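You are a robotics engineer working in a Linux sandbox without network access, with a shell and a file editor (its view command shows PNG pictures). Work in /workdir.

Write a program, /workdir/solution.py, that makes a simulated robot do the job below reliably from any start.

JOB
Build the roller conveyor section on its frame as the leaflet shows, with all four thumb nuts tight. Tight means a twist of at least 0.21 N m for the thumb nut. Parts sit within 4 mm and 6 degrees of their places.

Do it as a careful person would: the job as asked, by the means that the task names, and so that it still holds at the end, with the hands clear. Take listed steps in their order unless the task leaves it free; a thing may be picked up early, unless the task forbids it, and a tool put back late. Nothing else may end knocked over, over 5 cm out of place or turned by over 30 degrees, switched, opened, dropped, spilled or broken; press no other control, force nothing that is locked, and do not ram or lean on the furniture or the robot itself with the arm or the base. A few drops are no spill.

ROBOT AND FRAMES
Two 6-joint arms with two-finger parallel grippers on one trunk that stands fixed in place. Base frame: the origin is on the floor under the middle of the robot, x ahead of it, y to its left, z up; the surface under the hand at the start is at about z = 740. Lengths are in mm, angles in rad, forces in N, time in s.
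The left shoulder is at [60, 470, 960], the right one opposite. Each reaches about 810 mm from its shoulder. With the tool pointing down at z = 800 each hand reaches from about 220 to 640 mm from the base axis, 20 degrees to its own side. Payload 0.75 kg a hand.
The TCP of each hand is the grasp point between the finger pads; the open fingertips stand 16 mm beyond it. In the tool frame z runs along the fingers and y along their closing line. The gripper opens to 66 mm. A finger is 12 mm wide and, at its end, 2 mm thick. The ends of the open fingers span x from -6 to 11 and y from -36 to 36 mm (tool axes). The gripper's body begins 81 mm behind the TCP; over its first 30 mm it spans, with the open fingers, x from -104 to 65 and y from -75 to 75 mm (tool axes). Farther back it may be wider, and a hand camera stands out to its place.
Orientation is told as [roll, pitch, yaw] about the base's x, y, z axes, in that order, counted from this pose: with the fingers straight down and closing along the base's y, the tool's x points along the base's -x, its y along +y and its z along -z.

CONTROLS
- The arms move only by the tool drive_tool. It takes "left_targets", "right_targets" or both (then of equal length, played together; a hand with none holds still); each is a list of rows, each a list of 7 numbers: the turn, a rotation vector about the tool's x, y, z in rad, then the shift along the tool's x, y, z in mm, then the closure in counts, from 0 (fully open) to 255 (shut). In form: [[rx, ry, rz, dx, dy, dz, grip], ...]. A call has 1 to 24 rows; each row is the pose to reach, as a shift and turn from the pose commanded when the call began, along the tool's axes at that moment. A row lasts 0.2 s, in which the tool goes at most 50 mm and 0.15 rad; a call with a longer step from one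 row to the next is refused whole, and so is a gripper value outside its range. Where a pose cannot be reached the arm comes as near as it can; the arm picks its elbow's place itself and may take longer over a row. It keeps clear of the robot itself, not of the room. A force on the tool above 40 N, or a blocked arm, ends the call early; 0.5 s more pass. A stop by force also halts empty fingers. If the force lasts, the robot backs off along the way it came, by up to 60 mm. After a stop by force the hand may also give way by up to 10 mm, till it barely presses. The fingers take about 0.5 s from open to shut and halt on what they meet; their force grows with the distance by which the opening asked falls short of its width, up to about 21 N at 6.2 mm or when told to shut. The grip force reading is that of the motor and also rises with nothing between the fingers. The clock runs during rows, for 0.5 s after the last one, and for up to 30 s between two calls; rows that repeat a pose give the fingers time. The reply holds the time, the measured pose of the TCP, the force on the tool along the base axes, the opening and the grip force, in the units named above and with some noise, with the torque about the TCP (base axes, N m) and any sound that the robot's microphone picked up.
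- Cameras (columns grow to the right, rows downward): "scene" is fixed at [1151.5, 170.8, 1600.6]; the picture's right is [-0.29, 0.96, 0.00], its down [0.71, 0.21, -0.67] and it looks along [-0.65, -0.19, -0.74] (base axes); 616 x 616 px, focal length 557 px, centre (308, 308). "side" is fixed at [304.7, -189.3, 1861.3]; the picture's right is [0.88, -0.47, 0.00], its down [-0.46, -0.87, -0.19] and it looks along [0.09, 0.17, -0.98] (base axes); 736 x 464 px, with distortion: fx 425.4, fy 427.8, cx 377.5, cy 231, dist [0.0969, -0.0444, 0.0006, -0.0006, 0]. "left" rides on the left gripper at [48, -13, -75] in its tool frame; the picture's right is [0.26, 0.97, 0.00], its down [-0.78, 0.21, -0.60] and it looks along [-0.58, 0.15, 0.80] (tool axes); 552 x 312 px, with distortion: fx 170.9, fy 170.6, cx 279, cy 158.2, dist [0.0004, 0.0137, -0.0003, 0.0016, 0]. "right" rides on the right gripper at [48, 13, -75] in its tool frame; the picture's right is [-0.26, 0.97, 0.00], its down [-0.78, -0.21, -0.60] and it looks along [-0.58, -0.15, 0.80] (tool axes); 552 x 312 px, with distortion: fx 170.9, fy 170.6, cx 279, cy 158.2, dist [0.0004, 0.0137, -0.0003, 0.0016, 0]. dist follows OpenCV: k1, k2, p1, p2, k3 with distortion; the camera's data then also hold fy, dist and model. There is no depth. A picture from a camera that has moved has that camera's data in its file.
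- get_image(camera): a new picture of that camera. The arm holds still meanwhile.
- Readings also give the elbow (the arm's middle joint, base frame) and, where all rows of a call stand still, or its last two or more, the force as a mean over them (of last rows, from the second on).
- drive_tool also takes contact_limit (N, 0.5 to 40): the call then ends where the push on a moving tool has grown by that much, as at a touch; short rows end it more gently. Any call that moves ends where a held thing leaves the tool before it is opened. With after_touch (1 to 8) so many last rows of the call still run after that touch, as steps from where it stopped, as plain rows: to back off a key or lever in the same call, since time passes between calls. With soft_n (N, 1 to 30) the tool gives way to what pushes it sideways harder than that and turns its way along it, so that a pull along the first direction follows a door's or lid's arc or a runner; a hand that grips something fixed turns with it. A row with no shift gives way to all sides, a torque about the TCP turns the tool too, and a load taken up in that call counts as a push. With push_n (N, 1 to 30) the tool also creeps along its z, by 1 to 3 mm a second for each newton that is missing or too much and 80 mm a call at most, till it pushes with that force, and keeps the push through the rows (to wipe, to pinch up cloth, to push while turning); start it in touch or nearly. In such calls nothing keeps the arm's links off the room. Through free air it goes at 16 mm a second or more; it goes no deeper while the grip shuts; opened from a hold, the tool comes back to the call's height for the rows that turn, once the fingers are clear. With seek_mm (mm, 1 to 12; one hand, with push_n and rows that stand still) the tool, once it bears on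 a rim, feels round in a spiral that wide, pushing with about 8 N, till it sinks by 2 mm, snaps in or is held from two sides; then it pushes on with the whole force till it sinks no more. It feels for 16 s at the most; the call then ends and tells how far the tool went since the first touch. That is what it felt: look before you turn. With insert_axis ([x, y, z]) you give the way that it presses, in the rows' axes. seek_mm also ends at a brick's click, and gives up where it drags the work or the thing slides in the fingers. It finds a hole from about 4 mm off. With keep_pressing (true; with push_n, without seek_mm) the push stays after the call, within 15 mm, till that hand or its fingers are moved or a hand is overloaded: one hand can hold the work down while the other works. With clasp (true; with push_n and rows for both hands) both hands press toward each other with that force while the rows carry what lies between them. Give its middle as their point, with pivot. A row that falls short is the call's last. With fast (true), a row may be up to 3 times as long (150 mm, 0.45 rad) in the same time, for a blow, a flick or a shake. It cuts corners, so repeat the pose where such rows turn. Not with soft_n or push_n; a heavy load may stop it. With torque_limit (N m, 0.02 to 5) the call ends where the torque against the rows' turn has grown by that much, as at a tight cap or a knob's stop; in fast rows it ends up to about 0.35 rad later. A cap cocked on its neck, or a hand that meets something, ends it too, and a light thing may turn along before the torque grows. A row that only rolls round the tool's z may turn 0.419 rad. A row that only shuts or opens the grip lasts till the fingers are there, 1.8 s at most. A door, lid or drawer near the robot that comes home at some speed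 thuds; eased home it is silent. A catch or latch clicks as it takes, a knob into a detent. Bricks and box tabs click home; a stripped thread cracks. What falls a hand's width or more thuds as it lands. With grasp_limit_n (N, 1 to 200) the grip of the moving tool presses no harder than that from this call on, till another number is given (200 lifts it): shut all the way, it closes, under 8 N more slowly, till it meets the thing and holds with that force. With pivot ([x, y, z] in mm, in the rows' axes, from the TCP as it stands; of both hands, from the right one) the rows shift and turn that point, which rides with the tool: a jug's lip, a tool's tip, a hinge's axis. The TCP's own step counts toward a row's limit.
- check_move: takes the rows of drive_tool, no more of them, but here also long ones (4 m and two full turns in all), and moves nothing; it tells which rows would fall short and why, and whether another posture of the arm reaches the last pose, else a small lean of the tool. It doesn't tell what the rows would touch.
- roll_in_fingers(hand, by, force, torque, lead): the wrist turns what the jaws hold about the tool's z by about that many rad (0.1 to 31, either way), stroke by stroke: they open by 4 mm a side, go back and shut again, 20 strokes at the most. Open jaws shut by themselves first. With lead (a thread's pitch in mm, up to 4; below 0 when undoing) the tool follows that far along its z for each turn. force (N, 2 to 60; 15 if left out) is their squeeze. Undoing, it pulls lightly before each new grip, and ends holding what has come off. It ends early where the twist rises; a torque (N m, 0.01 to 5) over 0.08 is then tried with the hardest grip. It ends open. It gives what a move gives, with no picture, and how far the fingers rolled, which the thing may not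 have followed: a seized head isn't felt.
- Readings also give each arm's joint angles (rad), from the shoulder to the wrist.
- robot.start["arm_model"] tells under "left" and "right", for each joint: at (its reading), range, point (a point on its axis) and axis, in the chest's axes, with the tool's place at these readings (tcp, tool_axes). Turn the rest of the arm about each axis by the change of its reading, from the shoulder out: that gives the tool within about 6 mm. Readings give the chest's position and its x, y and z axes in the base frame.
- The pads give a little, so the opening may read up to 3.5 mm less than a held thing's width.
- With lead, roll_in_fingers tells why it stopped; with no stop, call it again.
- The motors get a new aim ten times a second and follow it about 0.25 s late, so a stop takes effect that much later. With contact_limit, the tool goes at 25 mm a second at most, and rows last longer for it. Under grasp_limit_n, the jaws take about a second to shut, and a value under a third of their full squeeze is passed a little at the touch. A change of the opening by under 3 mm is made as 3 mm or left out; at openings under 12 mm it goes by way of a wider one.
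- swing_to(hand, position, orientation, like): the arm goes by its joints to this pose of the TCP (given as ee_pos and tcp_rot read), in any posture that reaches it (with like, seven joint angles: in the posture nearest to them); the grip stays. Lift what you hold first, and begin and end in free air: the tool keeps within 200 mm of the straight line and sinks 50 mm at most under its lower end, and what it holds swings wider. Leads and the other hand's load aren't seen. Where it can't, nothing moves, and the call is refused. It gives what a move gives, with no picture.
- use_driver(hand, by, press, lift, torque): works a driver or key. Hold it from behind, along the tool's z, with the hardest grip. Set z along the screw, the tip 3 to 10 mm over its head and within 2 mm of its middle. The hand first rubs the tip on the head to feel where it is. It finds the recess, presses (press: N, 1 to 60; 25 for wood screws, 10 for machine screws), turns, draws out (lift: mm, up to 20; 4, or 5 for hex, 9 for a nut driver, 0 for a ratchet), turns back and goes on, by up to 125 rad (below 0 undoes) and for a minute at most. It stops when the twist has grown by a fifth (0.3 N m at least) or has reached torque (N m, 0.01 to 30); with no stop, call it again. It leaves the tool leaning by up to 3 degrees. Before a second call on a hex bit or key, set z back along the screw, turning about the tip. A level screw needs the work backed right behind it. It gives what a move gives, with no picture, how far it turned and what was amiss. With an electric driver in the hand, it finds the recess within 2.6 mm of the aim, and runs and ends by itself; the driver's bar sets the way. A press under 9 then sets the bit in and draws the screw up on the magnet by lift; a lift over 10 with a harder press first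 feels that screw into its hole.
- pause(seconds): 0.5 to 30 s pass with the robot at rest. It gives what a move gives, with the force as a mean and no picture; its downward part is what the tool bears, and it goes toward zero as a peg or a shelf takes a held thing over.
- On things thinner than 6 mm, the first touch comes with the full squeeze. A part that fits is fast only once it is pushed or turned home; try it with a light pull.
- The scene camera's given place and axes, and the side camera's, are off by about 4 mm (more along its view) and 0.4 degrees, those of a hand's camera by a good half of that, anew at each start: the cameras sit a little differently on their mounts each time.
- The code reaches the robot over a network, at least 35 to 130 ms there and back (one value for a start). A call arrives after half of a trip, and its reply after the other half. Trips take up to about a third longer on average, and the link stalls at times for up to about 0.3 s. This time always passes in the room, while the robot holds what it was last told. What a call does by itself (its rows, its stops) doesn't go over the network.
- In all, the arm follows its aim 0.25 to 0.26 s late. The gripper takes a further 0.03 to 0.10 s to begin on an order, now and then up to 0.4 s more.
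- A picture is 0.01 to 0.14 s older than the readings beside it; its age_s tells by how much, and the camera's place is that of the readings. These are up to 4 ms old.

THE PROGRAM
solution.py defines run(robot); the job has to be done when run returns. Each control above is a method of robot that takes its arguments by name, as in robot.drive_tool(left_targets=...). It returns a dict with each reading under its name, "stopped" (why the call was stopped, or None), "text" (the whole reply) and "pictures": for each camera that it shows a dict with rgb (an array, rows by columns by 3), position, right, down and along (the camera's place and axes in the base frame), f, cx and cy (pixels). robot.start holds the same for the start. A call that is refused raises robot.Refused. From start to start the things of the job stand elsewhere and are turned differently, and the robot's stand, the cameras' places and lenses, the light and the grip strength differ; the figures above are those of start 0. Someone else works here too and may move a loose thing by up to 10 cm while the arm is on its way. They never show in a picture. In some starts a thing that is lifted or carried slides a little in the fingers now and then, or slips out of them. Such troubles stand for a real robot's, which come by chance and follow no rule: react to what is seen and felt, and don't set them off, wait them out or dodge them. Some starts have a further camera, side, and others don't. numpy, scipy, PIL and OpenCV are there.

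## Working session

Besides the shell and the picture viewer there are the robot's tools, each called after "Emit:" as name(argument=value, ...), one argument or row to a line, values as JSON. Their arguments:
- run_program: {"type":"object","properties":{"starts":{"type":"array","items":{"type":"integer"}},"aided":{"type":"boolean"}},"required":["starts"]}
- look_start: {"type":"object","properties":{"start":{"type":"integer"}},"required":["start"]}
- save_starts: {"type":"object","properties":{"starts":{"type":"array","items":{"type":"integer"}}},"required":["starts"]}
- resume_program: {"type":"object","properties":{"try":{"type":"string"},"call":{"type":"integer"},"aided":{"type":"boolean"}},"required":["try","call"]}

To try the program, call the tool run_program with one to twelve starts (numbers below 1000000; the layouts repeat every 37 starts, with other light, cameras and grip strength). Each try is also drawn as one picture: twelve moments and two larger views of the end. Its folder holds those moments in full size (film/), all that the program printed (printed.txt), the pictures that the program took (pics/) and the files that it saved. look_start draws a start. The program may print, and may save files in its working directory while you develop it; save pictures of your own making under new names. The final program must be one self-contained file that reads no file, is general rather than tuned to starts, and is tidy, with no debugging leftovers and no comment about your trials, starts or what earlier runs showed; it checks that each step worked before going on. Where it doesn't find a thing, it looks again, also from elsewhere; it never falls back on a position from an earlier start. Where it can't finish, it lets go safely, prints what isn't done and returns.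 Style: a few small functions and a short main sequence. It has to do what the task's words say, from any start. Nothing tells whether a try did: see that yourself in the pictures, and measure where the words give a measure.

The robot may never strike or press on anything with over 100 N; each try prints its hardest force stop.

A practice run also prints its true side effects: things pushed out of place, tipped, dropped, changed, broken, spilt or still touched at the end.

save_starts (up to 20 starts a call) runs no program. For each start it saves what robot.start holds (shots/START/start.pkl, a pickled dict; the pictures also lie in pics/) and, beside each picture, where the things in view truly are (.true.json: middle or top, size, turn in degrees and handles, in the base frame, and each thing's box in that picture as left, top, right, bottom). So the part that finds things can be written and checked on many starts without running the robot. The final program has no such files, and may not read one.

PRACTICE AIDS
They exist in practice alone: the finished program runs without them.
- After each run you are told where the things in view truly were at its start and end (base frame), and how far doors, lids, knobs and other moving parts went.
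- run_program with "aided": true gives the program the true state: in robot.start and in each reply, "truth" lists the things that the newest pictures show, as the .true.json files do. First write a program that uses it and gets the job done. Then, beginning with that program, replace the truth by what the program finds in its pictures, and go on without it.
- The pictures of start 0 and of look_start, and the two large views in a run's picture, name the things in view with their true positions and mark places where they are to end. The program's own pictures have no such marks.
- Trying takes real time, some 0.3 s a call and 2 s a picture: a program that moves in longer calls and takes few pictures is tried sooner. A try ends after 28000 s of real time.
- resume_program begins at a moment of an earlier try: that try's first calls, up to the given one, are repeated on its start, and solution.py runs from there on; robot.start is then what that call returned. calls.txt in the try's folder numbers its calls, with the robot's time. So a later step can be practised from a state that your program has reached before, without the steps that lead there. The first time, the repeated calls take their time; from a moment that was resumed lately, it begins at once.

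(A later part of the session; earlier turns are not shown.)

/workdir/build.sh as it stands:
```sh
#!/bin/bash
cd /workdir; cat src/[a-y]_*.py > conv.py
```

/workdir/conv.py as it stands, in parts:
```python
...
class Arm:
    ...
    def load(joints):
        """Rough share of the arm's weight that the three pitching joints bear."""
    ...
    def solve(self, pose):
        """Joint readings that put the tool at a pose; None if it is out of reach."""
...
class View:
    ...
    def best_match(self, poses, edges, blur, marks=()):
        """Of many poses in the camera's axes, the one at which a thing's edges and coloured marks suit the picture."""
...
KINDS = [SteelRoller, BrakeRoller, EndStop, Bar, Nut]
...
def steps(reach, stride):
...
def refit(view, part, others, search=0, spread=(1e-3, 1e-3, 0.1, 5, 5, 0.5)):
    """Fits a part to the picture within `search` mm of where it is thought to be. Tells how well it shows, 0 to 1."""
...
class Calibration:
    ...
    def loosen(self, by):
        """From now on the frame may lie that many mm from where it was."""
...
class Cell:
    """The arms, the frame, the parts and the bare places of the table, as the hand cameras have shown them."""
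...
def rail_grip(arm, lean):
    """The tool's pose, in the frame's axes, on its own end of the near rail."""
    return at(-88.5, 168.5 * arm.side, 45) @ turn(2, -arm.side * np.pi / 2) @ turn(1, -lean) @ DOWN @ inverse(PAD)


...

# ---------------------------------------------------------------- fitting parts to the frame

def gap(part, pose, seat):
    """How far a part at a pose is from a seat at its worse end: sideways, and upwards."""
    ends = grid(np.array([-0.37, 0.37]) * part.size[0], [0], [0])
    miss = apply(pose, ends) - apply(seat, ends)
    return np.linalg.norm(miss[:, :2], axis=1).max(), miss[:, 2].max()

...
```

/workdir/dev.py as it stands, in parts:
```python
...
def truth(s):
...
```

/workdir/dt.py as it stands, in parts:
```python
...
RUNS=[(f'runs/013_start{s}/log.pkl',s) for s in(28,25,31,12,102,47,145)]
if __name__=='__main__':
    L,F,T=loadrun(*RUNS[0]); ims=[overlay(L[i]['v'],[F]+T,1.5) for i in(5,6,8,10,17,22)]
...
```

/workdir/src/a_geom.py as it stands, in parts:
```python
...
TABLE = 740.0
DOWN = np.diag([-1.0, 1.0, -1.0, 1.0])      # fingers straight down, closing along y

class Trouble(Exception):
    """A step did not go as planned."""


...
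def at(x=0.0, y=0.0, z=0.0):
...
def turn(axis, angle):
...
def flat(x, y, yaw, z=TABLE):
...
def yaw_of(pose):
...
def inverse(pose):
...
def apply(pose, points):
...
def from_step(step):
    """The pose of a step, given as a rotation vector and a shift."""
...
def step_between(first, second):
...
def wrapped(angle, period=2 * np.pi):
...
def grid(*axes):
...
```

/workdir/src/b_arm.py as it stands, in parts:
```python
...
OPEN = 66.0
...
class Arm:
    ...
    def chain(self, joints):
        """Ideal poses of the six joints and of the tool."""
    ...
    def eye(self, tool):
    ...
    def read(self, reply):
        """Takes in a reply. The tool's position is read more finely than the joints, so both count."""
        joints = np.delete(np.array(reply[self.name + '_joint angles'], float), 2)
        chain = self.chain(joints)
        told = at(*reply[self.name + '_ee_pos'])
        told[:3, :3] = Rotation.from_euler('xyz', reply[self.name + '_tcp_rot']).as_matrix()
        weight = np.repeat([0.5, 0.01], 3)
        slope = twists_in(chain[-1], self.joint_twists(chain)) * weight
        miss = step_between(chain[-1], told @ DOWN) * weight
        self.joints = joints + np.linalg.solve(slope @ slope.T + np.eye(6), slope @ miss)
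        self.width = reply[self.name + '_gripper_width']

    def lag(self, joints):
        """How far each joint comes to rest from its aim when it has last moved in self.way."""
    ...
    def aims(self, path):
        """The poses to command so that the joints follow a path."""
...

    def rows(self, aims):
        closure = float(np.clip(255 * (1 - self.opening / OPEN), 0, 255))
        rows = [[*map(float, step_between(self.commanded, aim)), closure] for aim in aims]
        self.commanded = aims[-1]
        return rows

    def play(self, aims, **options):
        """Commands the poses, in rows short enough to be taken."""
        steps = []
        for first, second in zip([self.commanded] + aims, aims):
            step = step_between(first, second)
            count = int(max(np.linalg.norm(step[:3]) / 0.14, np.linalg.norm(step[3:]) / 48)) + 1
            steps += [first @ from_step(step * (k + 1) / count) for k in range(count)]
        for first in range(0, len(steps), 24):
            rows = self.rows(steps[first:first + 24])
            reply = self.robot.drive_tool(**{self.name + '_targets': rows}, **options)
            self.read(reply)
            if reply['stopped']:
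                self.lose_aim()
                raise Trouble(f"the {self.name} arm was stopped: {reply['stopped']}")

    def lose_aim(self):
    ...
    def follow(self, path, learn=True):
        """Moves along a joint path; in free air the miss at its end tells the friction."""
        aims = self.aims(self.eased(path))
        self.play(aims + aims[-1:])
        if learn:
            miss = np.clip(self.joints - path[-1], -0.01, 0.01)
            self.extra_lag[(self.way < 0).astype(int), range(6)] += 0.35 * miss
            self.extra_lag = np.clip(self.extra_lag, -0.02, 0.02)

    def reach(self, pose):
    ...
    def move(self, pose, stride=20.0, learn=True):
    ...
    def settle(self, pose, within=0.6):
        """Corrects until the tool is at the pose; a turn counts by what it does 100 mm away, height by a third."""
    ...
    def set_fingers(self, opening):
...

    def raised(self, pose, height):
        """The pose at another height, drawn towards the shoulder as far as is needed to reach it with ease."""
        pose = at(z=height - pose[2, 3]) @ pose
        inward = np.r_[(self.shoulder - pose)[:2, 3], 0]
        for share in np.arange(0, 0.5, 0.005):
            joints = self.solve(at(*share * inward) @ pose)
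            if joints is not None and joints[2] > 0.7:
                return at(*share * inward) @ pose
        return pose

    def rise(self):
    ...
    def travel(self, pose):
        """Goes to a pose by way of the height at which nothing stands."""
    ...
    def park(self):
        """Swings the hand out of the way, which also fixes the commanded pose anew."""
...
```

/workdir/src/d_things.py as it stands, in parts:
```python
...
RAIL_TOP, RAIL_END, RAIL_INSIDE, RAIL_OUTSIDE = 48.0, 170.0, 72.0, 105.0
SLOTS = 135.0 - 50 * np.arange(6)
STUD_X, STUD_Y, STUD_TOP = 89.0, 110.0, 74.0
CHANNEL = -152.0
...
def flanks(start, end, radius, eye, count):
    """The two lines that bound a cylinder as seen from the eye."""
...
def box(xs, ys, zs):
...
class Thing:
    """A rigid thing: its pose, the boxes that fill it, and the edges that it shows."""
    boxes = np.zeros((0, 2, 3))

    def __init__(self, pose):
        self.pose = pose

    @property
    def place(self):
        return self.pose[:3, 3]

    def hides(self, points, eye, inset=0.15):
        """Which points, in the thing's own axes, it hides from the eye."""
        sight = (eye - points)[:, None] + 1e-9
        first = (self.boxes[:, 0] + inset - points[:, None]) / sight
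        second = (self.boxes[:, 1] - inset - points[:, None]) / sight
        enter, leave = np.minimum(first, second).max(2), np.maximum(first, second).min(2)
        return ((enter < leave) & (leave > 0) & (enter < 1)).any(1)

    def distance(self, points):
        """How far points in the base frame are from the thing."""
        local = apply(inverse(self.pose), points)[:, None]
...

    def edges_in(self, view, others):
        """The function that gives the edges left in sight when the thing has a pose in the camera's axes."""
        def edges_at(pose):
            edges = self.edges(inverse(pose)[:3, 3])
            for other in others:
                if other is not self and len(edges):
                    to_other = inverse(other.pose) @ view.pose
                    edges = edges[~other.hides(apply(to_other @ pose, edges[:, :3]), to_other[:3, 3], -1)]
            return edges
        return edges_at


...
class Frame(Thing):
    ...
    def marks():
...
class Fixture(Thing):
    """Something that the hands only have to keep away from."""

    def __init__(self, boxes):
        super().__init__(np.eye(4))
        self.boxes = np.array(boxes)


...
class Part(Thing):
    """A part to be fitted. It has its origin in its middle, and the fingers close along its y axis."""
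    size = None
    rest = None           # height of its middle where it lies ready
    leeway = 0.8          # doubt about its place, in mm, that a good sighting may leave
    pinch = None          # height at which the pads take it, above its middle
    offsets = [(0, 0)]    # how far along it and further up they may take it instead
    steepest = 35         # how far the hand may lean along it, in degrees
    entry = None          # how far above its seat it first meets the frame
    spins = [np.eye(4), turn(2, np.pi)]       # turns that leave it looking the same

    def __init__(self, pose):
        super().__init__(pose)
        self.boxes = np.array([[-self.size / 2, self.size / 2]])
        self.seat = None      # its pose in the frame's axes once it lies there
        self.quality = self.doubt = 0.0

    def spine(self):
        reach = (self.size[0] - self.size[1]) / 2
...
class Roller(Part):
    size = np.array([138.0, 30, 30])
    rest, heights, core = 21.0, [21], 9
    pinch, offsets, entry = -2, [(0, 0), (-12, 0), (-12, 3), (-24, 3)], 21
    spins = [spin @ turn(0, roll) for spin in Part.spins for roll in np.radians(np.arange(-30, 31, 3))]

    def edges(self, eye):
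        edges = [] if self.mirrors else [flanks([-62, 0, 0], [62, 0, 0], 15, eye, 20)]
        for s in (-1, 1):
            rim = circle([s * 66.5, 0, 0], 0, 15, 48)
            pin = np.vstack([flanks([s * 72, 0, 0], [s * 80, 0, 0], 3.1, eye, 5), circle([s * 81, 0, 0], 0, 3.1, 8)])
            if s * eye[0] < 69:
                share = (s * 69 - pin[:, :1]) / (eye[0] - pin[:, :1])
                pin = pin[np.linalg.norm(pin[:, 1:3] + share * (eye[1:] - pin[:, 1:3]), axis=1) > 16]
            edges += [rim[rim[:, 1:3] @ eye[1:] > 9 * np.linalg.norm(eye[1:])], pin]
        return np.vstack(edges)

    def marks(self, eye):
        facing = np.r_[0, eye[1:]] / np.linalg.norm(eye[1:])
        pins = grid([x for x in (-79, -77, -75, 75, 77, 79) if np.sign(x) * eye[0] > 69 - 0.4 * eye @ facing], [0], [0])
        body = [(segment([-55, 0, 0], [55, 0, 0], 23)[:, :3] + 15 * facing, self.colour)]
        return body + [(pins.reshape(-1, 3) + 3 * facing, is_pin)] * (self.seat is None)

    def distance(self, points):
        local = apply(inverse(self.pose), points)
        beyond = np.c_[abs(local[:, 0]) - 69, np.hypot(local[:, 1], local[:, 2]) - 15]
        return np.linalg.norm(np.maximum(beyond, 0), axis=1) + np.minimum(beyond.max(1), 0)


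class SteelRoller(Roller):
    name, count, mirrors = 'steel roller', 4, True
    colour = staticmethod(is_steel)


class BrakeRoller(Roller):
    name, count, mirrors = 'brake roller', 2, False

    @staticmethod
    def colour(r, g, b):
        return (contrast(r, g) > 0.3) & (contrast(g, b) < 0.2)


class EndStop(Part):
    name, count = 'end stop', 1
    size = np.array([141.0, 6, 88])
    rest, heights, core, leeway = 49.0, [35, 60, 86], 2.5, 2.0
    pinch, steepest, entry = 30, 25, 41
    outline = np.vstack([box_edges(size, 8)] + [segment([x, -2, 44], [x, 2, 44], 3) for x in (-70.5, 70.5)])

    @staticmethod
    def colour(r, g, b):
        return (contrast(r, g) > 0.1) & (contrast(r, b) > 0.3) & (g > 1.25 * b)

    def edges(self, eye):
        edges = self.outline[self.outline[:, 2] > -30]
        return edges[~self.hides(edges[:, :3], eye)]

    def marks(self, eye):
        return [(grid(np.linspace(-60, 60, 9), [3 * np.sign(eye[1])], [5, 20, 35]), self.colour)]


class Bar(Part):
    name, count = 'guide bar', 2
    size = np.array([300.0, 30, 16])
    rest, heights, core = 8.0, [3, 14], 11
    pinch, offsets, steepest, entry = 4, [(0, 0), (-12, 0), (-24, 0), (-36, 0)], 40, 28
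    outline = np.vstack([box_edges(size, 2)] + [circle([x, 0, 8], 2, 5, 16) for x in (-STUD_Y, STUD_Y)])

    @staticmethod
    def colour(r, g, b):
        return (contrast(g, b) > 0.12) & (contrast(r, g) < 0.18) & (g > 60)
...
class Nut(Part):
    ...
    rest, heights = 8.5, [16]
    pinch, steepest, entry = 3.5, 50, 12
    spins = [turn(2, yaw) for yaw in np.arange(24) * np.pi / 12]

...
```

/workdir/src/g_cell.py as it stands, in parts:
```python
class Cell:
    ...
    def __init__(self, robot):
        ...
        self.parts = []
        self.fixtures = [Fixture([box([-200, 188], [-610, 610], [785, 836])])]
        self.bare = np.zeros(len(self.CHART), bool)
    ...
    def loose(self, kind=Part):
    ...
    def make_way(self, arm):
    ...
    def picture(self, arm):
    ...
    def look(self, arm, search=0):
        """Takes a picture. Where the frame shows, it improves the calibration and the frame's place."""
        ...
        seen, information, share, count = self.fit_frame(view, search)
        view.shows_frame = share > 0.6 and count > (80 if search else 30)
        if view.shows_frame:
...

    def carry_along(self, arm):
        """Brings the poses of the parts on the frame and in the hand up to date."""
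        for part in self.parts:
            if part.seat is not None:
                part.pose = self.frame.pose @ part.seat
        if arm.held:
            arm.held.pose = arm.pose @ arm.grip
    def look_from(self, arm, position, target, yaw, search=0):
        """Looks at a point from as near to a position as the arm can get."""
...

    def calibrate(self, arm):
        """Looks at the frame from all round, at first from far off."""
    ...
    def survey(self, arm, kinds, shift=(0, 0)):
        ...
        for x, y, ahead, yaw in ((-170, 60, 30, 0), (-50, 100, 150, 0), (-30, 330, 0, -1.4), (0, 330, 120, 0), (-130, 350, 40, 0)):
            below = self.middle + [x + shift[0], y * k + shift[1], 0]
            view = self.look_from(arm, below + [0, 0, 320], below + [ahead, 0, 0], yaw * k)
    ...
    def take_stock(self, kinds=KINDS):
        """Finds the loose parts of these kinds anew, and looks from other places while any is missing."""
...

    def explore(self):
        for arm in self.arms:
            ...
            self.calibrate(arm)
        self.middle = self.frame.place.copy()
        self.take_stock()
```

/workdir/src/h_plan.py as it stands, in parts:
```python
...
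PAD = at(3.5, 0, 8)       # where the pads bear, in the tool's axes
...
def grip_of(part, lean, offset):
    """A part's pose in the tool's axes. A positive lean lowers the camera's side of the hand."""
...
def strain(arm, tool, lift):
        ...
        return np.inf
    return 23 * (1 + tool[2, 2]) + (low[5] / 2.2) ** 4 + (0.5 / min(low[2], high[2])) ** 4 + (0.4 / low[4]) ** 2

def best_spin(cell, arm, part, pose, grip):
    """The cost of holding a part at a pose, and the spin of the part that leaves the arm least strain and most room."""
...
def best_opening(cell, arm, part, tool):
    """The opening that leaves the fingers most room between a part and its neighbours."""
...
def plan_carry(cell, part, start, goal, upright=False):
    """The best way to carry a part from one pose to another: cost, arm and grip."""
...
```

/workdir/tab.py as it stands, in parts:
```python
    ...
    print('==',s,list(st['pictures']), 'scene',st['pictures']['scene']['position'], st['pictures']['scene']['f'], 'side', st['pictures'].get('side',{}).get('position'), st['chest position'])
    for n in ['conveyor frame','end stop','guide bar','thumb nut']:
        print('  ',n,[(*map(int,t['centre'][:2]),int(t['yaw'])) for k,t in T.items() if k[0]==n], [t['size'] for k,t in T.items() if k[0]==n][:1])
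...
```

View /workdir/v/g.png

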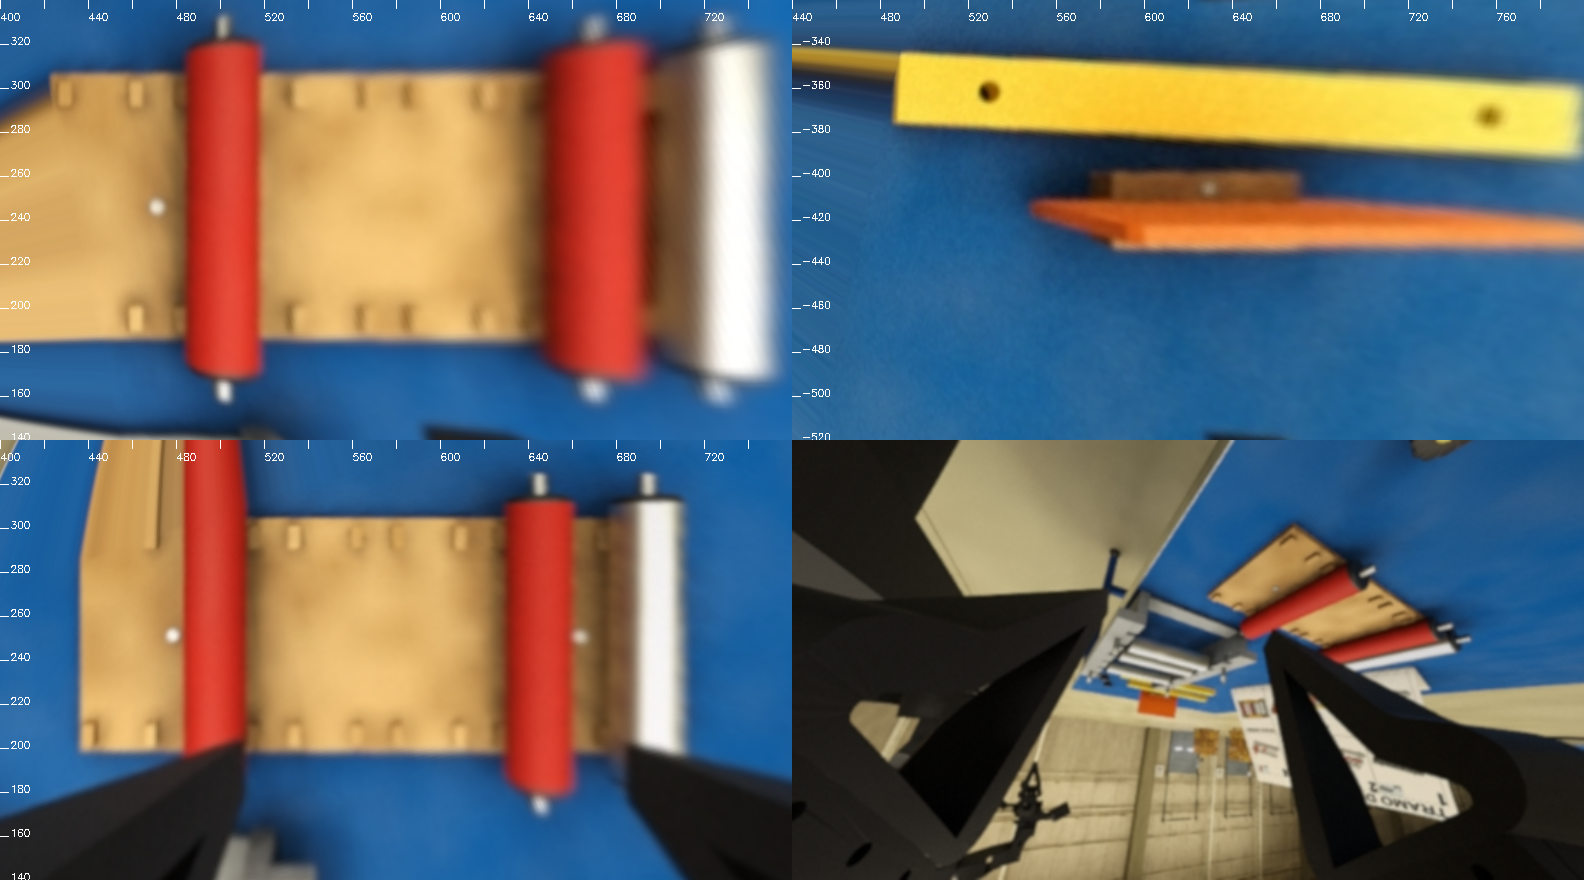

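```bash
cd /workdir; python3 - <<'EOF'
def sub(p,*pairs):
    s=open(p).read()
    for a,b in pairs:
        assert s.count(a)==1,(p,a,s.count(a)); s=s.replace(a,b)
    open(p,'w').write(s)
sub('src/b_arm.py',
("+= 0.35 * miss","+= 0.25 * miss"),
('''    def rows(self, aims):
        closure = float(np.clip(255 * (1 - self.opening / OPEN), 0, 255))
        rows = [[*map(float, step_between(self.commanded, aim)), closure] for aim in aims]
        self.commanded = aims[-1]
        return rows

    def play(self, aims, **options):
''','''    def rows(self, aims):
        closure = float(np.clip(255 * (1 - self.opening / OPEN), 0, 255))
        rows = [[*map(float, step_between(self.commanded, aim)), closure] for aim in aims]
        self.commanded = aims[-1]
        return rows

    def drive(self, aims, **options):
        """One call of the drive. Tells why it was stopped, if it was."""
        reply = self.robot.drive_tool(**{self.name + '_targets': self.rows(aims)}, **options)
        self.read(reply)
        if reply['stopped']:
            self.lose_aim()
        return reply['stopped']

    def play(self, aims):
'''),
('''            rows = self.rows(steps[first:first + 24])
            reply = self.robot.drive_tool(**{self.name + '_targets': rows}, **options)
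            self.read(reply)
            if reply['stopped']:
                self.lose_aim()
                raise Trouble(f"the {self.name} arm was stopped: {reply['stopped']}")
''','''            stopped = self.drive(steps[first:first + 24])
            if stopped:
                raise Trouble(f'the {self.name} arm was stopped: {stopped}')
'''),
("        self.width = reply[self.name + '_gripper_width']\n","        self.width = reply[self.name + '_gripper_width']\n        self.twist = -chain[-1][:3, 2] @ reply[self.name + '_moment']\n"),
('''    def raised(self, pose, height):''','''    def relax(self):
        """Takes the pressure off whatever the hand bears on."""
        self.follow([self.joints], learn=False)

    def seek(self):
        """Presses down and feels round for a way in."""
        self.drive([self.commanded] * 2, push_n=8, seek_mm=4, insert_axis=(-self.pose[2, :3]).tolist())
        self.lose_aim()

    @property
    def wrist(self):
        """How far the hand is rolled about its z."""
        return self.signs[5] * self.joints[5]

    def roll(self, angle, **options):
        """Rolls the hand about its z. Tells why it was stopped, if it was."""
        count = int(abs(angle) / 0.4) + 1
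        self.way[5] = np.sign(self.signs[5] * angle)
        return self.drive([self.commanded @ turn(2, angle * (k + 1) / count) for k in range(count)], **options)

    def raised(self, pose, height):'''))
sub('src/d_things.py',
('''    def edges_in(self, view, others):''','''    def rim(self):
        """Points all round the thing, halfway up."""
        (x0, y0, z0), (x1, y1, z1) = self.boxes[0]
        xs, ys, zs = np.linspace(x0, x1, 30), np.linspace(y0, y1, 10), [(z0 + z1) / 2]
        return apply(self.pose, np.vstack([grid(xs, [y0, y1], zs), grid([x0, x1], ys, zs)]))

    def edges_in(self, view, others):'''),
('''    def __init__(self, boxes):
        super().__init__(np.eye(4))
        self.boxes = np.array(boxes)
''','''    def __init__(self, pose, size):
        super().__init__(pose)
        self.boxes = np.array([[-np.array(size) / 2, np.array(size) / 2]])
'''),
("    entry = None          # how far above its seat it first meets the frame\n","    entry = None          # how far above its seat it first meets the frame\n    stand = None          # size of the stand that it lies ready on\n"),
("(-24, 3)], 21\n","(-24, 3)], 23\n    stand = (46, 120, 12)[1::-1] + (12,)\n".replace("(46, 120, 12)[1::-1] + (12,)","(120, 46, 12)")),
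("        edges = [] if self.mirrors else [flanks([-62, 0, 0], [62, 0, 0], 15, eye, 20)]\n",
 "        sides = flanks([-62, 0, 0], [62, 0, 0], 15, eye, 20)\n        edges = [sides[np.linalg.norm(sides[:, :3] - eye, axis=1) < self.sides_show]]\n"),
("name, count, mirrors = 'steel roller', 4, True","name, count = 'steel roller', 4\n    sides_show = 105      # from farther off, its mirror finish blends with the table"),
("name, count, mirrors = 'brake roller', 2, False","name, count = 'brake roller', 2\n    sides_show = np.inf"),
("    pinch, steepest, entry = 30, 25, 41\n","    pinch, steepest, entry, stand = 30, 25, 41, (80, 34, 24)\n"),
("(-36, 0)], 40, 28","(-36, 0)], 40, 26"),
("    pinch, steepest, entry = 3.5, 50, 12\n","    pinch, offsets, steepest, entry = 3.5, [(-3.5, 0)], 50, 10\n"))
sub('src/g_cell.py',
("[Fixture([box([-200, 188], [-610, 610], [785, 836])])]","[Fixture(at(0, 0, 810), (376, 1220, 52))]      # the robot's own plate"),
("share > 0.6 and count > (80 if search else 30)","share > 0.6 and count > (80 if search > 20 else 50 if search else 30)"),
("        self.middle = self.frame.place.copy()\n        self.take_stock()\n",
'''        self.home = self.frame.pose.copy()
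        self.take_stock()
        self.cradles = [part.pose for part in self.loose(Roller)]
        self.stands = [Fixture(flat(*part.place[:2], yaw_of(part.pose), TABLE + part.stand[2] / 2), part.stand)
                       for part in self.parts if part.stand]
        self.fixtures += self.stands
'''),
("below = self.middle + [","below = self.home[:3, 3] + ["),
("    def explore(self):",'''    @property
    def table_edge(self):
        """Where the table begins in front of the robot."""
        xs, counts = np.unique(self.CHART[self.bare & (abs(self.CHART[:, 1]) < 450), 0], return_counts=True)
        return xs[counts > 20].min() - 5

    def explore(self):'''))
sub('src/h_plan.py',
("(0.5 / min(low[2], high[2])) ** 4","(0.75 / min(low[2], high[2])) ** 3"))
EOF
cat > src/i_handle.py <<'EOF'


# ---------------------------------------------------------------- picking and placing

def descend(arm, pose):
    """Goes down through what should be free air."""
    arm.move(pose, stride=8, learn=False)
    if arm.pose[2, 3] > pose[2, 3] + 12:
        raise Trouble(f'the {arm.name} hand met something on its way down')


def holds(arm, width):
    return width - 5 < arm.width < width + 3


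def sight(cell, arm, part, tool):
    """Measures a part's place from just above the tool pose that will take it."""
    vantage = tool @ at(np.clip(part.size[0] / 2 - 25, 0, 85), 0, -60)
    cell.make_way(arm)
    arm.rise()
    arm.opening = OPEN
    arm.travel(arm.raised(vantage, part.place[2] + part.pinch + 85))
    view, before = cell.look(arm), part.pose
    part.quality = refit(view, part, cell.things, 4.5, (1e-3, 1e-3, 0.015, 2, 2, 0.5))
    LOG('sight', part.name, '%.2f' % part.quality, step_between(before, part.pose))
    if part.quality < 0.4:
        part.pose = before
        raise Trouble(f'the {part.name} is not where it was')


def pick(cell, arm, part, grip):
    """Takes a part and lifts it clear."""
    spin = best_spin(cell, arm, part, part.pose, grip)[1]
    sight(cell, arm, part, part.pose @ spin @ inverse(grip))
    tool = part.pose @ spin @ inverse(grip)
    arm.opening = best_opening(cell, arm, part, tool)
    arm.move(arm.raised(tool @ at(z=-50), tool[2, 3] + 50))
    arm.move(tool @ at(z=-30), stride=8)
    arm.settle(tool @ at(z=-30), 1.0)
    descend(arm, tool)
    arm.settle(tool, 1.0)
    arm.set_fingers(0)
    if not holds(arm, part.size[1]):
        raise Trouble(f'the fingers missed the {part.name}')
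    arm.held, arm.grip, part.seat = part, inverse(arm.pose) @ part.pose @ spin, None
    arm.grip[:3, :3], arm.grip[1, 3] = grip[:3, :3], 0
    arm.move(at(z=part.entry + 12) @ tool, stride=8, learn=False)


def see_held(cell, arm):
    """Measures how the part sits in the hand; it may have slid or tipped between the pads."""
    part, view = arm.held, cell.look(arm)
    if not holds(arm, part.size[1]):
        raise Trouble(f'the {part.name} has slipped from the fingers')
    seen, edges_at, spread = inverse(view.pose) @ part.pose, part.edges_in(view, []), (0.02, 0.1, 0.03, 4, 1, 3)
    pads = inverse(arm.grip) @ PAD
    slips = [pads @ at(x, 0, z) @ turn(1, tip) @ inverse(pads) for x, z, tip in grid(steps(12, 1.5), steps(9, 1.5), steps(0.21, 0.03))]
    slid = view.best_match(seen @ np.array(slips), edges_at(seen), 0.8, part.marks(inverse(seen)[:3, 3]))
    fit, other = (view.fit(pose, edges_at, spread, (3, 2.5, 2, 1.5, 1.5)) for pose in (seen, slid))
    grip = inverse(arm.pose) @ view.pose @ (other if other[3] > 1.1 * fit[3] + 2 else fit)[0]
    LOG('held', fit[2:], other[2:], step_between(arm.grip, grip), step_between(fit[0], other[0]))
    if isinstance(part, Nut) and np.linalg.norm(step_between(arm.grip, grip)[:3]) < 0.12:
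        fit = view.fit(seen @ at(*step_between(arm.grip, grip)[3:]), edges_at, (1e-3, 1e-3, 1e-3, 3, 1, 1.5), (2.5, 2, 1.5))
        grip = inverse(arm.pose) @ view.pose @ fit[0]
    arm.grip = grip


def let_go(arm, opening):
    """Takes the pressure off, opens the fingers and draws them straight back."""
    arm.held = None
    arm.relax()
    arm.set_fingers(opening)
    back = arm.pose @ at(z=-40)
    arm.move(arm.raised(back, back[2, 3]), stride=10, learn=False)


def put_down(cell, arm, goal):
    """Lays the held part on the table or on its stand."""
    part = arm.held
    spin = best_spin(cell, arm, part, goal, arm.grip)[1]
    if spin is None:
        raise Trouble(f'the {part.name} cannot be put down there')
    arm.travel(at(z=35) @ goal @ spin @ inverse(arm.grip))
    see_held(cell, arm)
    tool = goal @ spin @ inverse(arm.grip)
    arm.settle(at(z=25) @ tool, 1.2)
    arm.move(at(z=-4) @ tool, stride=6, learn=False)
    if not holds(arm, part.size[1]):
        raise Trouble(f'the {part.name} has slipped from the fingers')
    pose = arm.pose @ arm.grip
    part.pose = flat(*pose[:2, 3], yaw_of(pose), goal[2, 3])
    let_go(arm, best_opening(cell, arm, part, arm.pose))


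def move_part(cell, part, goals):
    """Carries a loose part to the first of some poses that one arm can take it to."""
    for goal in goals:
        _, arm, grip = plan_carry(cell, part, part.pose, goal)
        if arm:
            LOG('move', part.name, part.place, goal[:3, 3], arm.name, _)
            pick(cell, arm, part, grip)
            return put_down(cell, arm, goal)
    raise Trouble(f'there is no way to move the {part.name}')
EOF
cat > src/j_shift.py <<'EOF'


# ---------------------------------------------------------------- sliding the frame

def rail_grip(arm):
    """The tool's pose, in the frame's axes, on its own end of the near rail."""
    return at(-88.5, 168.5 * arm.side, 45) @ turn(2, -arm.side * np.pi / 2) @ turn(1, -0.38) @ DOWN @ inverse(PAD)


def way_is_clear(cell, goal):
    """Whether the frame can slide straight to a pose without touching anything."""
    sweep = [Fixture(cell.frame.pose + share * (goal - cell.frame.pose), (2 * RAIL_OUTSIDE, 2 * RAIL_END, 2 * RAIL_TOP))
             for share in np.linspace(0.2, 1, 9)]
    margins = [(stand, 5) for stand in cell.stands] + [(part, 18 if isinstance(part, Roller) else 8) for part in cell.loose()]
    return all(frame.distance(thing.rim()).min() > margin for thing, margin in margins for frame in sweep)


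def move_both(cell, poses):
    """Moves the two hands together along straight lines."""
    ways = [step_between(arm.pose, pose) for arm, pose in zip(cell.arms, poses)]
    count = min(22, 2 + int(max(np.linalg.norm(way[3:]) for way in ways) / 6))
    paths = [[arm.reach(arm.pose @ from_step(way * (k + 1) / count)) for k in range(count)] for arm, way in zip(cell.arms, ways)]
    reply = cell.robot.drive_tool(**{arm.name + '_targets': arm.rows(arm.aims(path + path[-1:])) for arm, path in zip(cell.arms, paths)})
    for arm in cell.arms:
        arm.read(reply)
        if reply['stopped']:
            arm.lose_aim()
    if reply['stopped']:
        raise Trouble(f"the arms were stopped: {reply['stopped']}")


def take_frame(cell):
    """Grips the near rail at both ends. Returns each tool's pose in the frame's axes."""
    cell.sight_frame(cell.arms[0].parked and cell.arms[1] or cell.arms[0], 2)
    for arm in cell.arms:
        arm.rise()
        arm.opening, tool = OPEN, cell.frame.pose @ rail_grip(arm)
        arm.travel(arm.raised(tool, tool[2, 3] + 70))
        cell.look(arm, 6)
    for arm in cell.arms:
        tool = cell.frame.pose @ rail_grip(arm)
        arm.move(tool @ at(z=-25))
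        arm.settle(tool @ at(z=-25), 1.0)
        descend(arm, tool)
        arm.settle(tool, 1.0)
        arm.set_fingers(0)
        if not 27 < arm.width < 45:
            raise Trouble('the fingers missed the rail')
    return [inverse(cell.frame.pose) @ arm.pose for arm in cell.arms]


def felt_frame(cell, grips):
    """The frame's pose as the two hands on it tell."""
    (left, right), (on_left, on_right) = [arm.pose[:2, 3] for arm in cell.arms], [grip[:2, 3] for grip in grips]
    yaw = wrapped(np.arctan2(*(left - right)[::-1]) - np.arctan2(*(on_left - on_right)[::-1]))
    return flat(*(left + right) / 2, yaw) @ at(*-(on_left + on_right) / 2)


def slide_frame(cell, goal):
    """Slides the frame over the table with both hands."""
    grips, aim = take_frame(cell), goal
    for _ in range(4):
        move_both(cell, [aim @ grip for grip in grips])
        cell.frame.pose = felt_frame(cell, grips)
        miss = step_between(cell.frame.pose, goal)
        LOG('slide', goal[:2, 3], miss, [arm.width for arm in cell.arms])
        if np.linalg.norm(miss * [0, 0, 200, 1, 1, 0]) < 1.5:
            break
        aim = aim @ from_step(0.6 * miss)
    move_both(cell, [arm.pose for arm in cell.arms])
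    for arm in cell.arms:
        let_go(arm, OPEN)
    cell.sight_frame(cell.arms[0], 12)
EOF
cat > src/k_fit.py <<'EOF'


# ---------------------------------------------------------------- fitting parts to the frame

def over_seat(cell, arm, seat, height):
    return at(z=height) @ cell.frame.pose @ seat @ inverse(arm.grip)


def off_seat(cell, arm, seat):
    """How far the held part is from a seat: sideways, and upwards."""
    miss = (arm.pose @ arm.grip - cell.frame.pose @ seat)[:3, 3]
    return np.hypot(*miss[:2]), miss[2]


def line_up(cell, arm, seat):
    """Brings the held part to just above where it will meet the frame."""
    part = arm.held
    for height in (part.entry + 18, part.entry + 8):
        see_held(cell, arm)
        arm.move(over_seat(cell, arm, seat, height), stride=8)
    arm.settle(over_seat(cell, arm, seat, height), 0.7)
    LOG('line', off_seat(cell, arm, seat), arm.joints[2])


def lower_into(cell, arm, seat):
    """Lowers the held part by stages and feels round where it catches. Tells whether it went home."""
    entry = arm.held.entry
    for height in np.linspace(entry - 8, -5, int(entry / 10) + 1):
        arm.move(over_seat(cell, arm, seat, height), stride=3, learn=False)
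        LOG('lower', height, off_seat(cell, arm, seat))
        if off_seat(cell, arm, seat)[1] > max(height + 6, 2.5):
            arm.seek()
            LOG('seek', off_seat(cell, arm, seat))
            break
    aside, above = off_seat(cell, arm, seat)
    return aside < 5 and above < 3 and holds(arm, arm.held.size[1])


def centre_on_nut(cell, arm, seat, height):
    spin = turn(2, yaw_of(inverse(cell.frame.pose @ seat) @ arm.pose @ arm.grip))
    arm.settle(over_seat(cell, arm, seat @ spin, height), 0.9)


def run_down(cell, arm, seat):
    """Sets the held nut on its stud and spins it, stroke by stroke, till it bears on the bar. Tells whether it did."""
    arm.move(over_seat(cell, arm, seat, 3), stride=2, learn=False)
    aside, above = off_seat(cell, arm, seat)
    LOG('nut on', aside, above)
    if aside > 2 or above > 9.5:
        return False
    turned, idle = 0.0, [0.0]
    for _ in range(10):
        start = arm.wrist
        stopped = arm.roll(STROKE - start, torque_limit=0.15)
        turned += arm.wrist - start
        LOG('stroke', turned, arm.twist, arm.width, off_seat(cell, arm, seat), bool(stopped))
        if not holds(arm, arm.held.size[1]):
            raise Trouble('the thumb nut has slipped from the fingers')
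        if stopped and turned > 25:
            arm.idle_twist = np.median(idle)
            return True
        idle.append(arm.twist)
        take_anew(cell, arm, seat, -STROKE, max(THREAD - PITCH * turned / (2 * np.pi), 0))
    return False


def take_anew(cell, arm, seat, wrist, height):
    """Opens the fingers a little, rolls the hand back and takes the nut on its stud again."""
    arm.relax()
    arm.set_fingers(arm.held.size[1] + 8)
    arm.roll(wrist - arm.wrist)
    arm.grip = grip_of(arm.held, 0, arm.held.offsets[0])
    centre_on_nut(cell, arm, seat, height)
    arm.set_fingers(0)


def tighten(cell, arm, seat):
    """Turns the nut on by small steps till the twist is well over what is asked."""
    take_anew(cell, arm, seat, -1, 0)
    twists = [0.0]
    for _ in range(30):
        arm.roll(0.04)
        twists.append(arm.twist - arm.idle_twist)
        if np.mean(twists[-3:]) > 1.6 * TIGHT:
            break
    LOG('tighten', np.array(twists), arm.idle_twist)
    if np.mean(twists[-3:]) < 1.15 * TIGHT:
        raise Trouble('a thumb nut does not get tight')


def lies_in_seat(cell, view, part):
    """Whether a picture shows a part in its seat."""
    part.pose = cell.frame.pose @ part.seat
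    part.quality = refit(view, part, cell.things, 0, (0.02, 0.02, 0.03, 2, 2, 2))
    miss = step_between(cell.frame.pose @ part.seat, part.pose)
    LOG('seated', part.name, '%.2f' % part.quality, miss, cell.frame.place[:2])
    part.pose = cell.frame.pose @ part.seat
    return part.quality > 0.35 and np.linalg.norm(miss[3:]) < 4


def put_in_frame(cell, arm, seat):
    """Puts the held part into its seat, lets go and looks whether it lies there."""
    part = arm.held
    for attempt in range(4):
        spin = best_spin(cell, arm, part, cell.frame.pose @ seat, arm.grip)[1]
        if spin is None:
            raise Trouble(f'the {part.name} sits too far askew in the fingers')
        arm.travel(arm.raised(over_seat(cell, arm, seat @ spin, 0), TABLE + seat[2, 3] + part.pinch + part.entry + 45))
        line_up(cell, arm, seat @ spin)
        if (run_down if isinstance(part, Nut) else lower_into)(cell, arm, seat @ spin):
            break
        arm.move(at(z=part.entry + 15 - off_seat(cell, arm, seat)[1]) @ arm.pose, stride=5, learn=False)
        cell.sight_frame(arm, 4)
    else:
        raise Trouble(f'the {part.name} does not go into its place')
    if isinstance(part, Nut):
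        tighten(cell, arm, seat)
    part.seat = seat
    let_go(arm, best_opening(cell, arm, part, arm.pose))
    arm.opening = OPEN
    lies_in_seat(cell, cell.sight_frame(arm, 3), part)
EOF
cat > src/l_job.py <<'EOF'


# ---------------------------------------------------------------- the job

def slot(number):
    return at(0, SLOTS[number - 1], 40)


# What goes where, in the leaflet's order; a roller for a far slot may change hands in a nearer one.
STEPS = ([(SteelRoller, 'slot 5', slot(5), slot(3))] + [(SteelRoller, f'slot {k}', slot(k), None) for k in (3, 2, 1)]
         + [(BrakeRoller, 'slot 6', slot(6), slot(4)), (BrakeRoller, 'slot 4', slot(4), None)]
         + [(EndStop, 'its channel', at(0, CHANNEL, 51), None)]
         + [(Bar, name, at(x, 0, 56) @ turn(2, np.pi / 2), None) for name, x in (('the near rail', -STUD_X), ('the far rail', STUD_X))]
         + [(Nut, f'the stud at {x:+.0f}, {y:+.0f}', at(x, y, 72.5), None)
            for x, y in grid([-STUD_X, STUD_X], [-STUD_Y, STUD_Y])[[0, 2, 1, 3]]])


def occupant(cell, seat):
    return next((part for part in cell.parts if part.seat is not None and np.allclose(part.seat, seat)), None)


def nut_is_ready(cell, nut, arm):
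    """Whether a nut lies clear of where the frame will go, and handy for an arm."""
    return arm.side * nut.place[1] > 300 and best_spin(cell, arm, nut, nut.pose, grip_of(nut, 0, nut.offsets[0]))[0] < 3


def nut_places(cell, nut, arm):
    """Bare places for a nut: the best ones beside an arm, then those on the way there."""
    inland = cv2.erode(cell.bare.reshape(-1, 141).astype(np.uint8), np.ones((7, 7)), borderValue=0).ravel() > 0
    spots = cell.CHART[inland] + [0, 0, nut.rest]
    room = np.min([thing.distance(spots) for thing in cell.things if thing is not nut], 0)
    stretches = [np.hypot(*(spots - other.shoulder[:3, 3]).T[:2]) for other in cell.arms]
    beside = abs(stretches[cell.arms.index(arm)] - 380) / 5 + abs(spots[:, 1]) / 20 + 1000 * (arm.side * spots[:, 1] < 330)
    between = np.max(stretches, 0) / 5
    return [at(*spot) for cost in (beside, between) for spot in spots[np.argsort(cost - np.minimum(room, 70))[:3]]]


def ready_nuts(cell):
    """Lays each nut beside the arm that will fit it, out of the frame's way."""
    hands = [cell.arms[int(seat[1, 3] < 0)] for kind, _, seat, _ in STEPS if kind is Nut and not occupant(cell, seat)]
    nuts = sorted(cell.loose(Nut), key=lambda nut: nut.place[1])
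    for nut, arm in sorted(zip(nuts, sorted(hands, key=lambda arm: arm.side)), key=lambda pair: -pair[0].place[1] * pair[1].side):
        for _ in range(2):
            if not nut_is_ready(cell, nut, arm):
                move_part(cell, nut, nut_places(cell, nut, arm))


def plan_fit(cell, part, seat, station):
    """The best way to carry a part to a seat if the frame stood at a station: cost, arm and grip."""
    pose = cell.frame.pose
    cell.set_frame(station)
    plan = plan_carry(cell, part, part.pose, station @ seat, isinstance(part, Nut))
    cell.set_frame(pose)
    return plan


def best_station(cell, part, seat):
    """The cost of fitting a part, and where the frame should stand for it; None if it may stay."""
    best = plan_fit(cell, part, seat, cell.frame.pose)[0], None
    if best[0] > EASY:
        stations = [flat(max(cell.table_edge + 75, 385), y, 0) for y in steps(120, 6)]
        clear = [station for station in stations if way_is_clear(cell, station)]
        for station in {id(station): station for station in (min(clear, key=lambda station: abs(station[1, 3] - y), default=None)
                                                              for y in (0, -45, 45, -90, 90))}.values():
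            cost = np.inf if station is None else plan_fit(cell, part, seat, station)[0] + 1.5 + abs(station[1, 3]) / 90
            if cost < best[0]:
                best = cost, station
    return best


def make_room(cell, part):
    """Moves the roller that crowds another to an empty cradle."""
    crowding = [other for other in cell.loose(Roller) if other is not part and other.distance(part.place[None])[0] < 45]
    empty = [pose for pose in cell.cradles if all(other.distance(pose[None, :3, 3])[0] > 15 for other in cell.loose())]
    empty = [pose for pose in empty if part.distance(pose[None, :3, 3])[0] > 60]
    if crowding and empty:
        move_part(cell, min(crowding, key=lambda other: other.place[0]), sorted(empty, key=lambda pose: pose[0, 3]))


def fit_part(cell, kind, seat, halfway):
    """Brings a part of a kind to a seat, sliding the frame nearer first if that helps."""
    part = halfway is not None and occupant(cell, halfway)
    if not part:
        part = min(cell.loose(kind), key=lambda part: part.distance((cell.frame.pose @ seat)[None, :3, 3])[0]
                   + 1000 * (kind is Nut and part.place[1] * seat[1, 3] < 0))
    cost, station = best_station(cell, part, seat)
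    if cost > AWKWARD and part.seat is None and halfway is not None:
        return fit_part(cell, kind, halfway, None)
    if cost > AWKWARD and isinstance(part, Roller) and part.seat is None:
        make_room(cell, part)
        cost, station = best_station(cell, part, seat)
    if station is not None:
        slide_frame(cell, station)
    cost, arm, grip = plan_fit(cell, part, seat, cell.frame.pose)
    if not arm:
        raise Trouble(f'no arm can bring the {part.name} to its place')
    LOG('FIT', part.name, seat[:2, 3], arm.name, '%.1f' % cost, np.degrees(np.arcsin(grip[2, 0])), grip[:3, 3])
    pick(cell, arm, part, grip)
    put_in_frame(cell, arm, seat)


def left_to_do(cell):
    return [step for step in STEPS if not occupant(cell, step[2])]


def build(cell):
    while left_to_do(cell):
        ready_nuts(cell)
        kind, _, seat, halfway = left_to_do(cell)[0]
        fit_part(cell, kind, seat, halfway)
        CHECKPOINT(cell)
    slide_frame(cell, cell.home)
    for arm in cell.arms:
        arm.rise()
        arm.park()
EOF
python3 - <<'EOF'
exec(open('/dev/stdin').read()) if 0 else None
def sub(p,*pairs):
    s=open(p).read()
    for a,b in pairs:
        assert s.count(a)==1,(p,a,s.count(a)); s=s.replace(a,b)
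    open(p,'w').write(s)
sub('/workdir/src/g_cell.py',
('''    def carry_along(self, arm):
        """Brings the poses of the parts on the frame and in the hand up to date."""
        for part in self.parts:
            if part.seat is not None:
                part.pose = self.frame.pose @ part.seat
''','''    def set_frame(self, pose):
        self.frame.pose = pose
        for part in self.parts:
            if part.seat is not None:
                part.pose = pose @ part.seat

    def carry_along(self, arm):
        """Brings the poses of the parts on the frame and in the hand up to date."""
        self.set_frame(self.frame.pose)
'''),
('''    def calibrate(self, arm):''','''    def sight_frame(self, arm, doubt):
        """Measures the frame's place anew when it may have moved by some mm. Returns the picture."""
        self.calibration.loosen(doubt)
        for x, y, z, yaw in ((-130, 70, 220, 0), (-60, 180, 220, -1.2)):
            middle = self.frame.place
            view = self.look_from(arm, middle + [x, y * arm.side, z], middle + [0, 0, 30], yaw * arm.side, 4 + doubt)
            if view.shows_frame:
                return view
        raise Trouble('the frame is not where it was')

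    def calibrate(self, arm):'''))
sub('/workdir/src/k_fit.py',("fitting parts to the frame\n","""fitting parts to the frame

TIGHT = 0.21              # N m
PITCH, THREAD = 1.25, 7.5
STROKE = 2.75             # how far the wrist rolls to either side

"""))
sub('/workdir/src/l_job.py',("the job\n","""the job

EASY, AWKWARD = 4, 12     # costs of a carry

"""))
sub('/workdir/src/a_geom.py',("class Trouble","LOG = CHECKPOINT = lambda *values: None\n\n\nclass Trouble"))
EOF
./build.sh; python3 -c "import conv"; cat lay.py | head -30; ls shots | tr '\n' ' '
```

```text
from dev import *
ims=[]
for s in range(37):
    T=truth(s); f=frame_xy(s)
    def d(p): return int(min(np.hypot(p[0]-60,abs(p[1])-470),9999))
    print(s,f.astype(int),'N',' '.join('(%d,%d|%d)'%(t['centre'][0]-f[0],t['centre'][1]-f[1],d(t['centre'])) for t in T if t['name']=='thumb nut'),'B',' '.join('(%d,%d,%d|%d)'%(t['centre'][0]-f[0],t['centre'][1]-f[1],(t['yaw']+90)%180-90,d(t['centre'])) for t in T if t['name']=='guide bar'))
    p=load(s)['pictures']['side']
    im=warp(p,[f[0]-290,f[1]-560,750],[0,4.2,0],[4.2,0,0],250,170)
    cv2.putText(im,str(s),(3,14),0,.5,(255,255,255),1); ims.append(im)
ims+= [ims[0]*0]*5
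cv2.imwrite('v/lay.png',np.vstack([np.hstack(ims[i*6:i*6+6]) for i in range(7)])[:,:,::-1])
0 1 10 11 12 13 14 15 16 17 18 19 2 20 21 22 23 24 25 26 27 28 29 3 30 31 32 33 34 35 36 37 38 39 4 5 6 7 8 9 
```

```bash
cd /workdir; cat > dry.py <<'EOF'
import sys,pickle,time,conv,numpy as np
from dev import truth,load
from conv import *
class R: pass
def dry(s):
    r=R(); r.start=load(s); cell=Cell(r); T=truth(s); out=[]
    for t in T:
        c=t['centre']
        if t['name']=='conveyor frame': cell.frame.pose=flat(c[0],c[1],np.radians(t['yaw']+90))
        for k in KINDS:
            if k.name==t['name']: cell.parts.append(k(flat(c[0],c[1],np.radians(t['yaw']+(90 if k in(SteelRoller,BrakeRoller,EndStop) else 0)),TABLE+k.rest)))
    assert len(cell.parts)==13,[p.name for p in cell.parts]
    cell.home=cell.frame.pose.copy(); f=cell.home[:3,3]
    cell.cradles=[p.pose for p in cell.loose(Roller)]
    cell.stands=[Fixture(flat(*p.place[:2],yaw_of(p.pose),TABLE+p.stand[2]/2),p.stand) for p in cell.parts if p.stand]; cell.fixtures+=cell.stands
    C=cell.CHART; cell.bare=(C[:,0]>f[0]-250)&(abs(C[:,1]-f[1])<600)&(C[:,0]<f[0]+160)&(np.min([t.distance(C+[0,0,8]) for t in cell.things],0)>3)&~((abs(C[:,0]-f[0])<110)&(abs(C[:,1]-f[1])<175))
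    def log(tag,*a):
        if tag=='FIT': out.append('%s%s:%s'%(a[0][0] if a[0][:2]!='gu' else 'G',a[2][0].upper(),a[3]))
        if tag=='move': out.append('(%s%s %.0f)'%(a[0][0],a[3][0].upper(),a[4]))
    def pick(cell,arm,part,grip): arm.held=part; part.seat=None
    def put_down(cell,arm,goal): arm.held.pose=goal; arm.held=None
    def put(cell,arm,seat): arm.held.seat=seat; arm.held=None; cell.set_frame(cell.frame.pose)
    def slide(cell,goal):
        ok=all(a.solve(p@rail_grip(a)) is not None for a in cell.arms for p in(goal,cell.frame.pose))
        out.append('[%d,%d%s]'%(goal[0,3],goal[1,3],'' if ok else ' !!!')); cell.set_frame(goal)
    conv.LOG,conv.pick,conv.put_down,conv.put_in_frame,conv.slide_frame=log,pick,put_down,put,slide
    for a in cell.arms: a.rise=a.park=int
    t=time.time()
    try: build(cell)
    except Trouble as e: out.append('TROUBLE %s'%e)
    return '%d %s %s %.0fs'%(s,f[:2].astype(int),' '.join(out),time.time()-t)
if __name__=='__main__':
    from multiprocessing import Pool
    for l in Pool(2).imap(dry,[int(x) for x in sys.argv[1:]] or range(37)): print(l,flush=True)
EOF
export OMP_NUM_THREADS=1; timeout 550 python3 dry.py 0 1 2 3 4 5 10 12 13 29 31 34
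```

```text
0 [500  50] (tL 1) (tL 1) (tR 1) (tR 2) sL:12.5 [385,-48] sR:1.0 (bL 19) sL:12.7 (bL 20) sL:12.1 (bL 19) sL:12.3 (bL 20) [385,0] bL:12.6 bR:1.0 bL:12.5 eR:0.6 GR:17.9 [385,-90] GR:6.2 tR:2.2 tR:2.1 tL:2.1 [385,0] tL:2.4 [500,50] 235s
1 [600  50] (tL 1) (tR 2) (tR 14) [430,0] sL:12.6 sR:3.7 (bL 20) sL:12.4 (bL 20) sL:12.1 (bL 25) TROUBLE no arm can bring the steel roller to its place 112s
2 [550 -50] (tL 1) (tR 1) (tR 1) (tL 2) [385,-18] sL:12.2 sR:1.4 (bL 19) sL:12.2 sL:12.0 (bL 20) TROUBLE no arm can bring the steel roller to its place 87s
3 [500  50] (tL 1) (tR 1) (tL 1) (tR 1) sL:12.5 [385,84] sL:0.9 (bL 19) sL:12.2 sL:12.0 (bL 20) sL:12.3 bL:12.2 bL:2.0 bL:12.0 eR:0.7 GR:9.8 [385,-72] GR:9.6 tR:2.1 tR:2.2 tL:2.1 [385,0] tL:2.4 [500,50] 179s
4 [600 -50] (tR 1) (tL 1) (tR 1) (tL 1) [430,-18] sL:13.5 sR:2.5 (bL 20) sL:12.4 (bL 20) sL:12.2 TROUBLE there is no way to move the brake roller 83s
5 [500  50] (tL 1) (tL 14) (tR 1) (tR 3) sL:12.5 [385,84] sL:0.9 (bL 19) sL:12.2 sL:12.0 (bL 20) sL:12.3 bL:12.2 bL:2.0 bL:12.0 eR:0.7 [385,42] GR:7.9 [385,0] GR:11.2 tR:2.1 tR:2.4 tL:2.1 tL:2.4 [500,50] 178s
```

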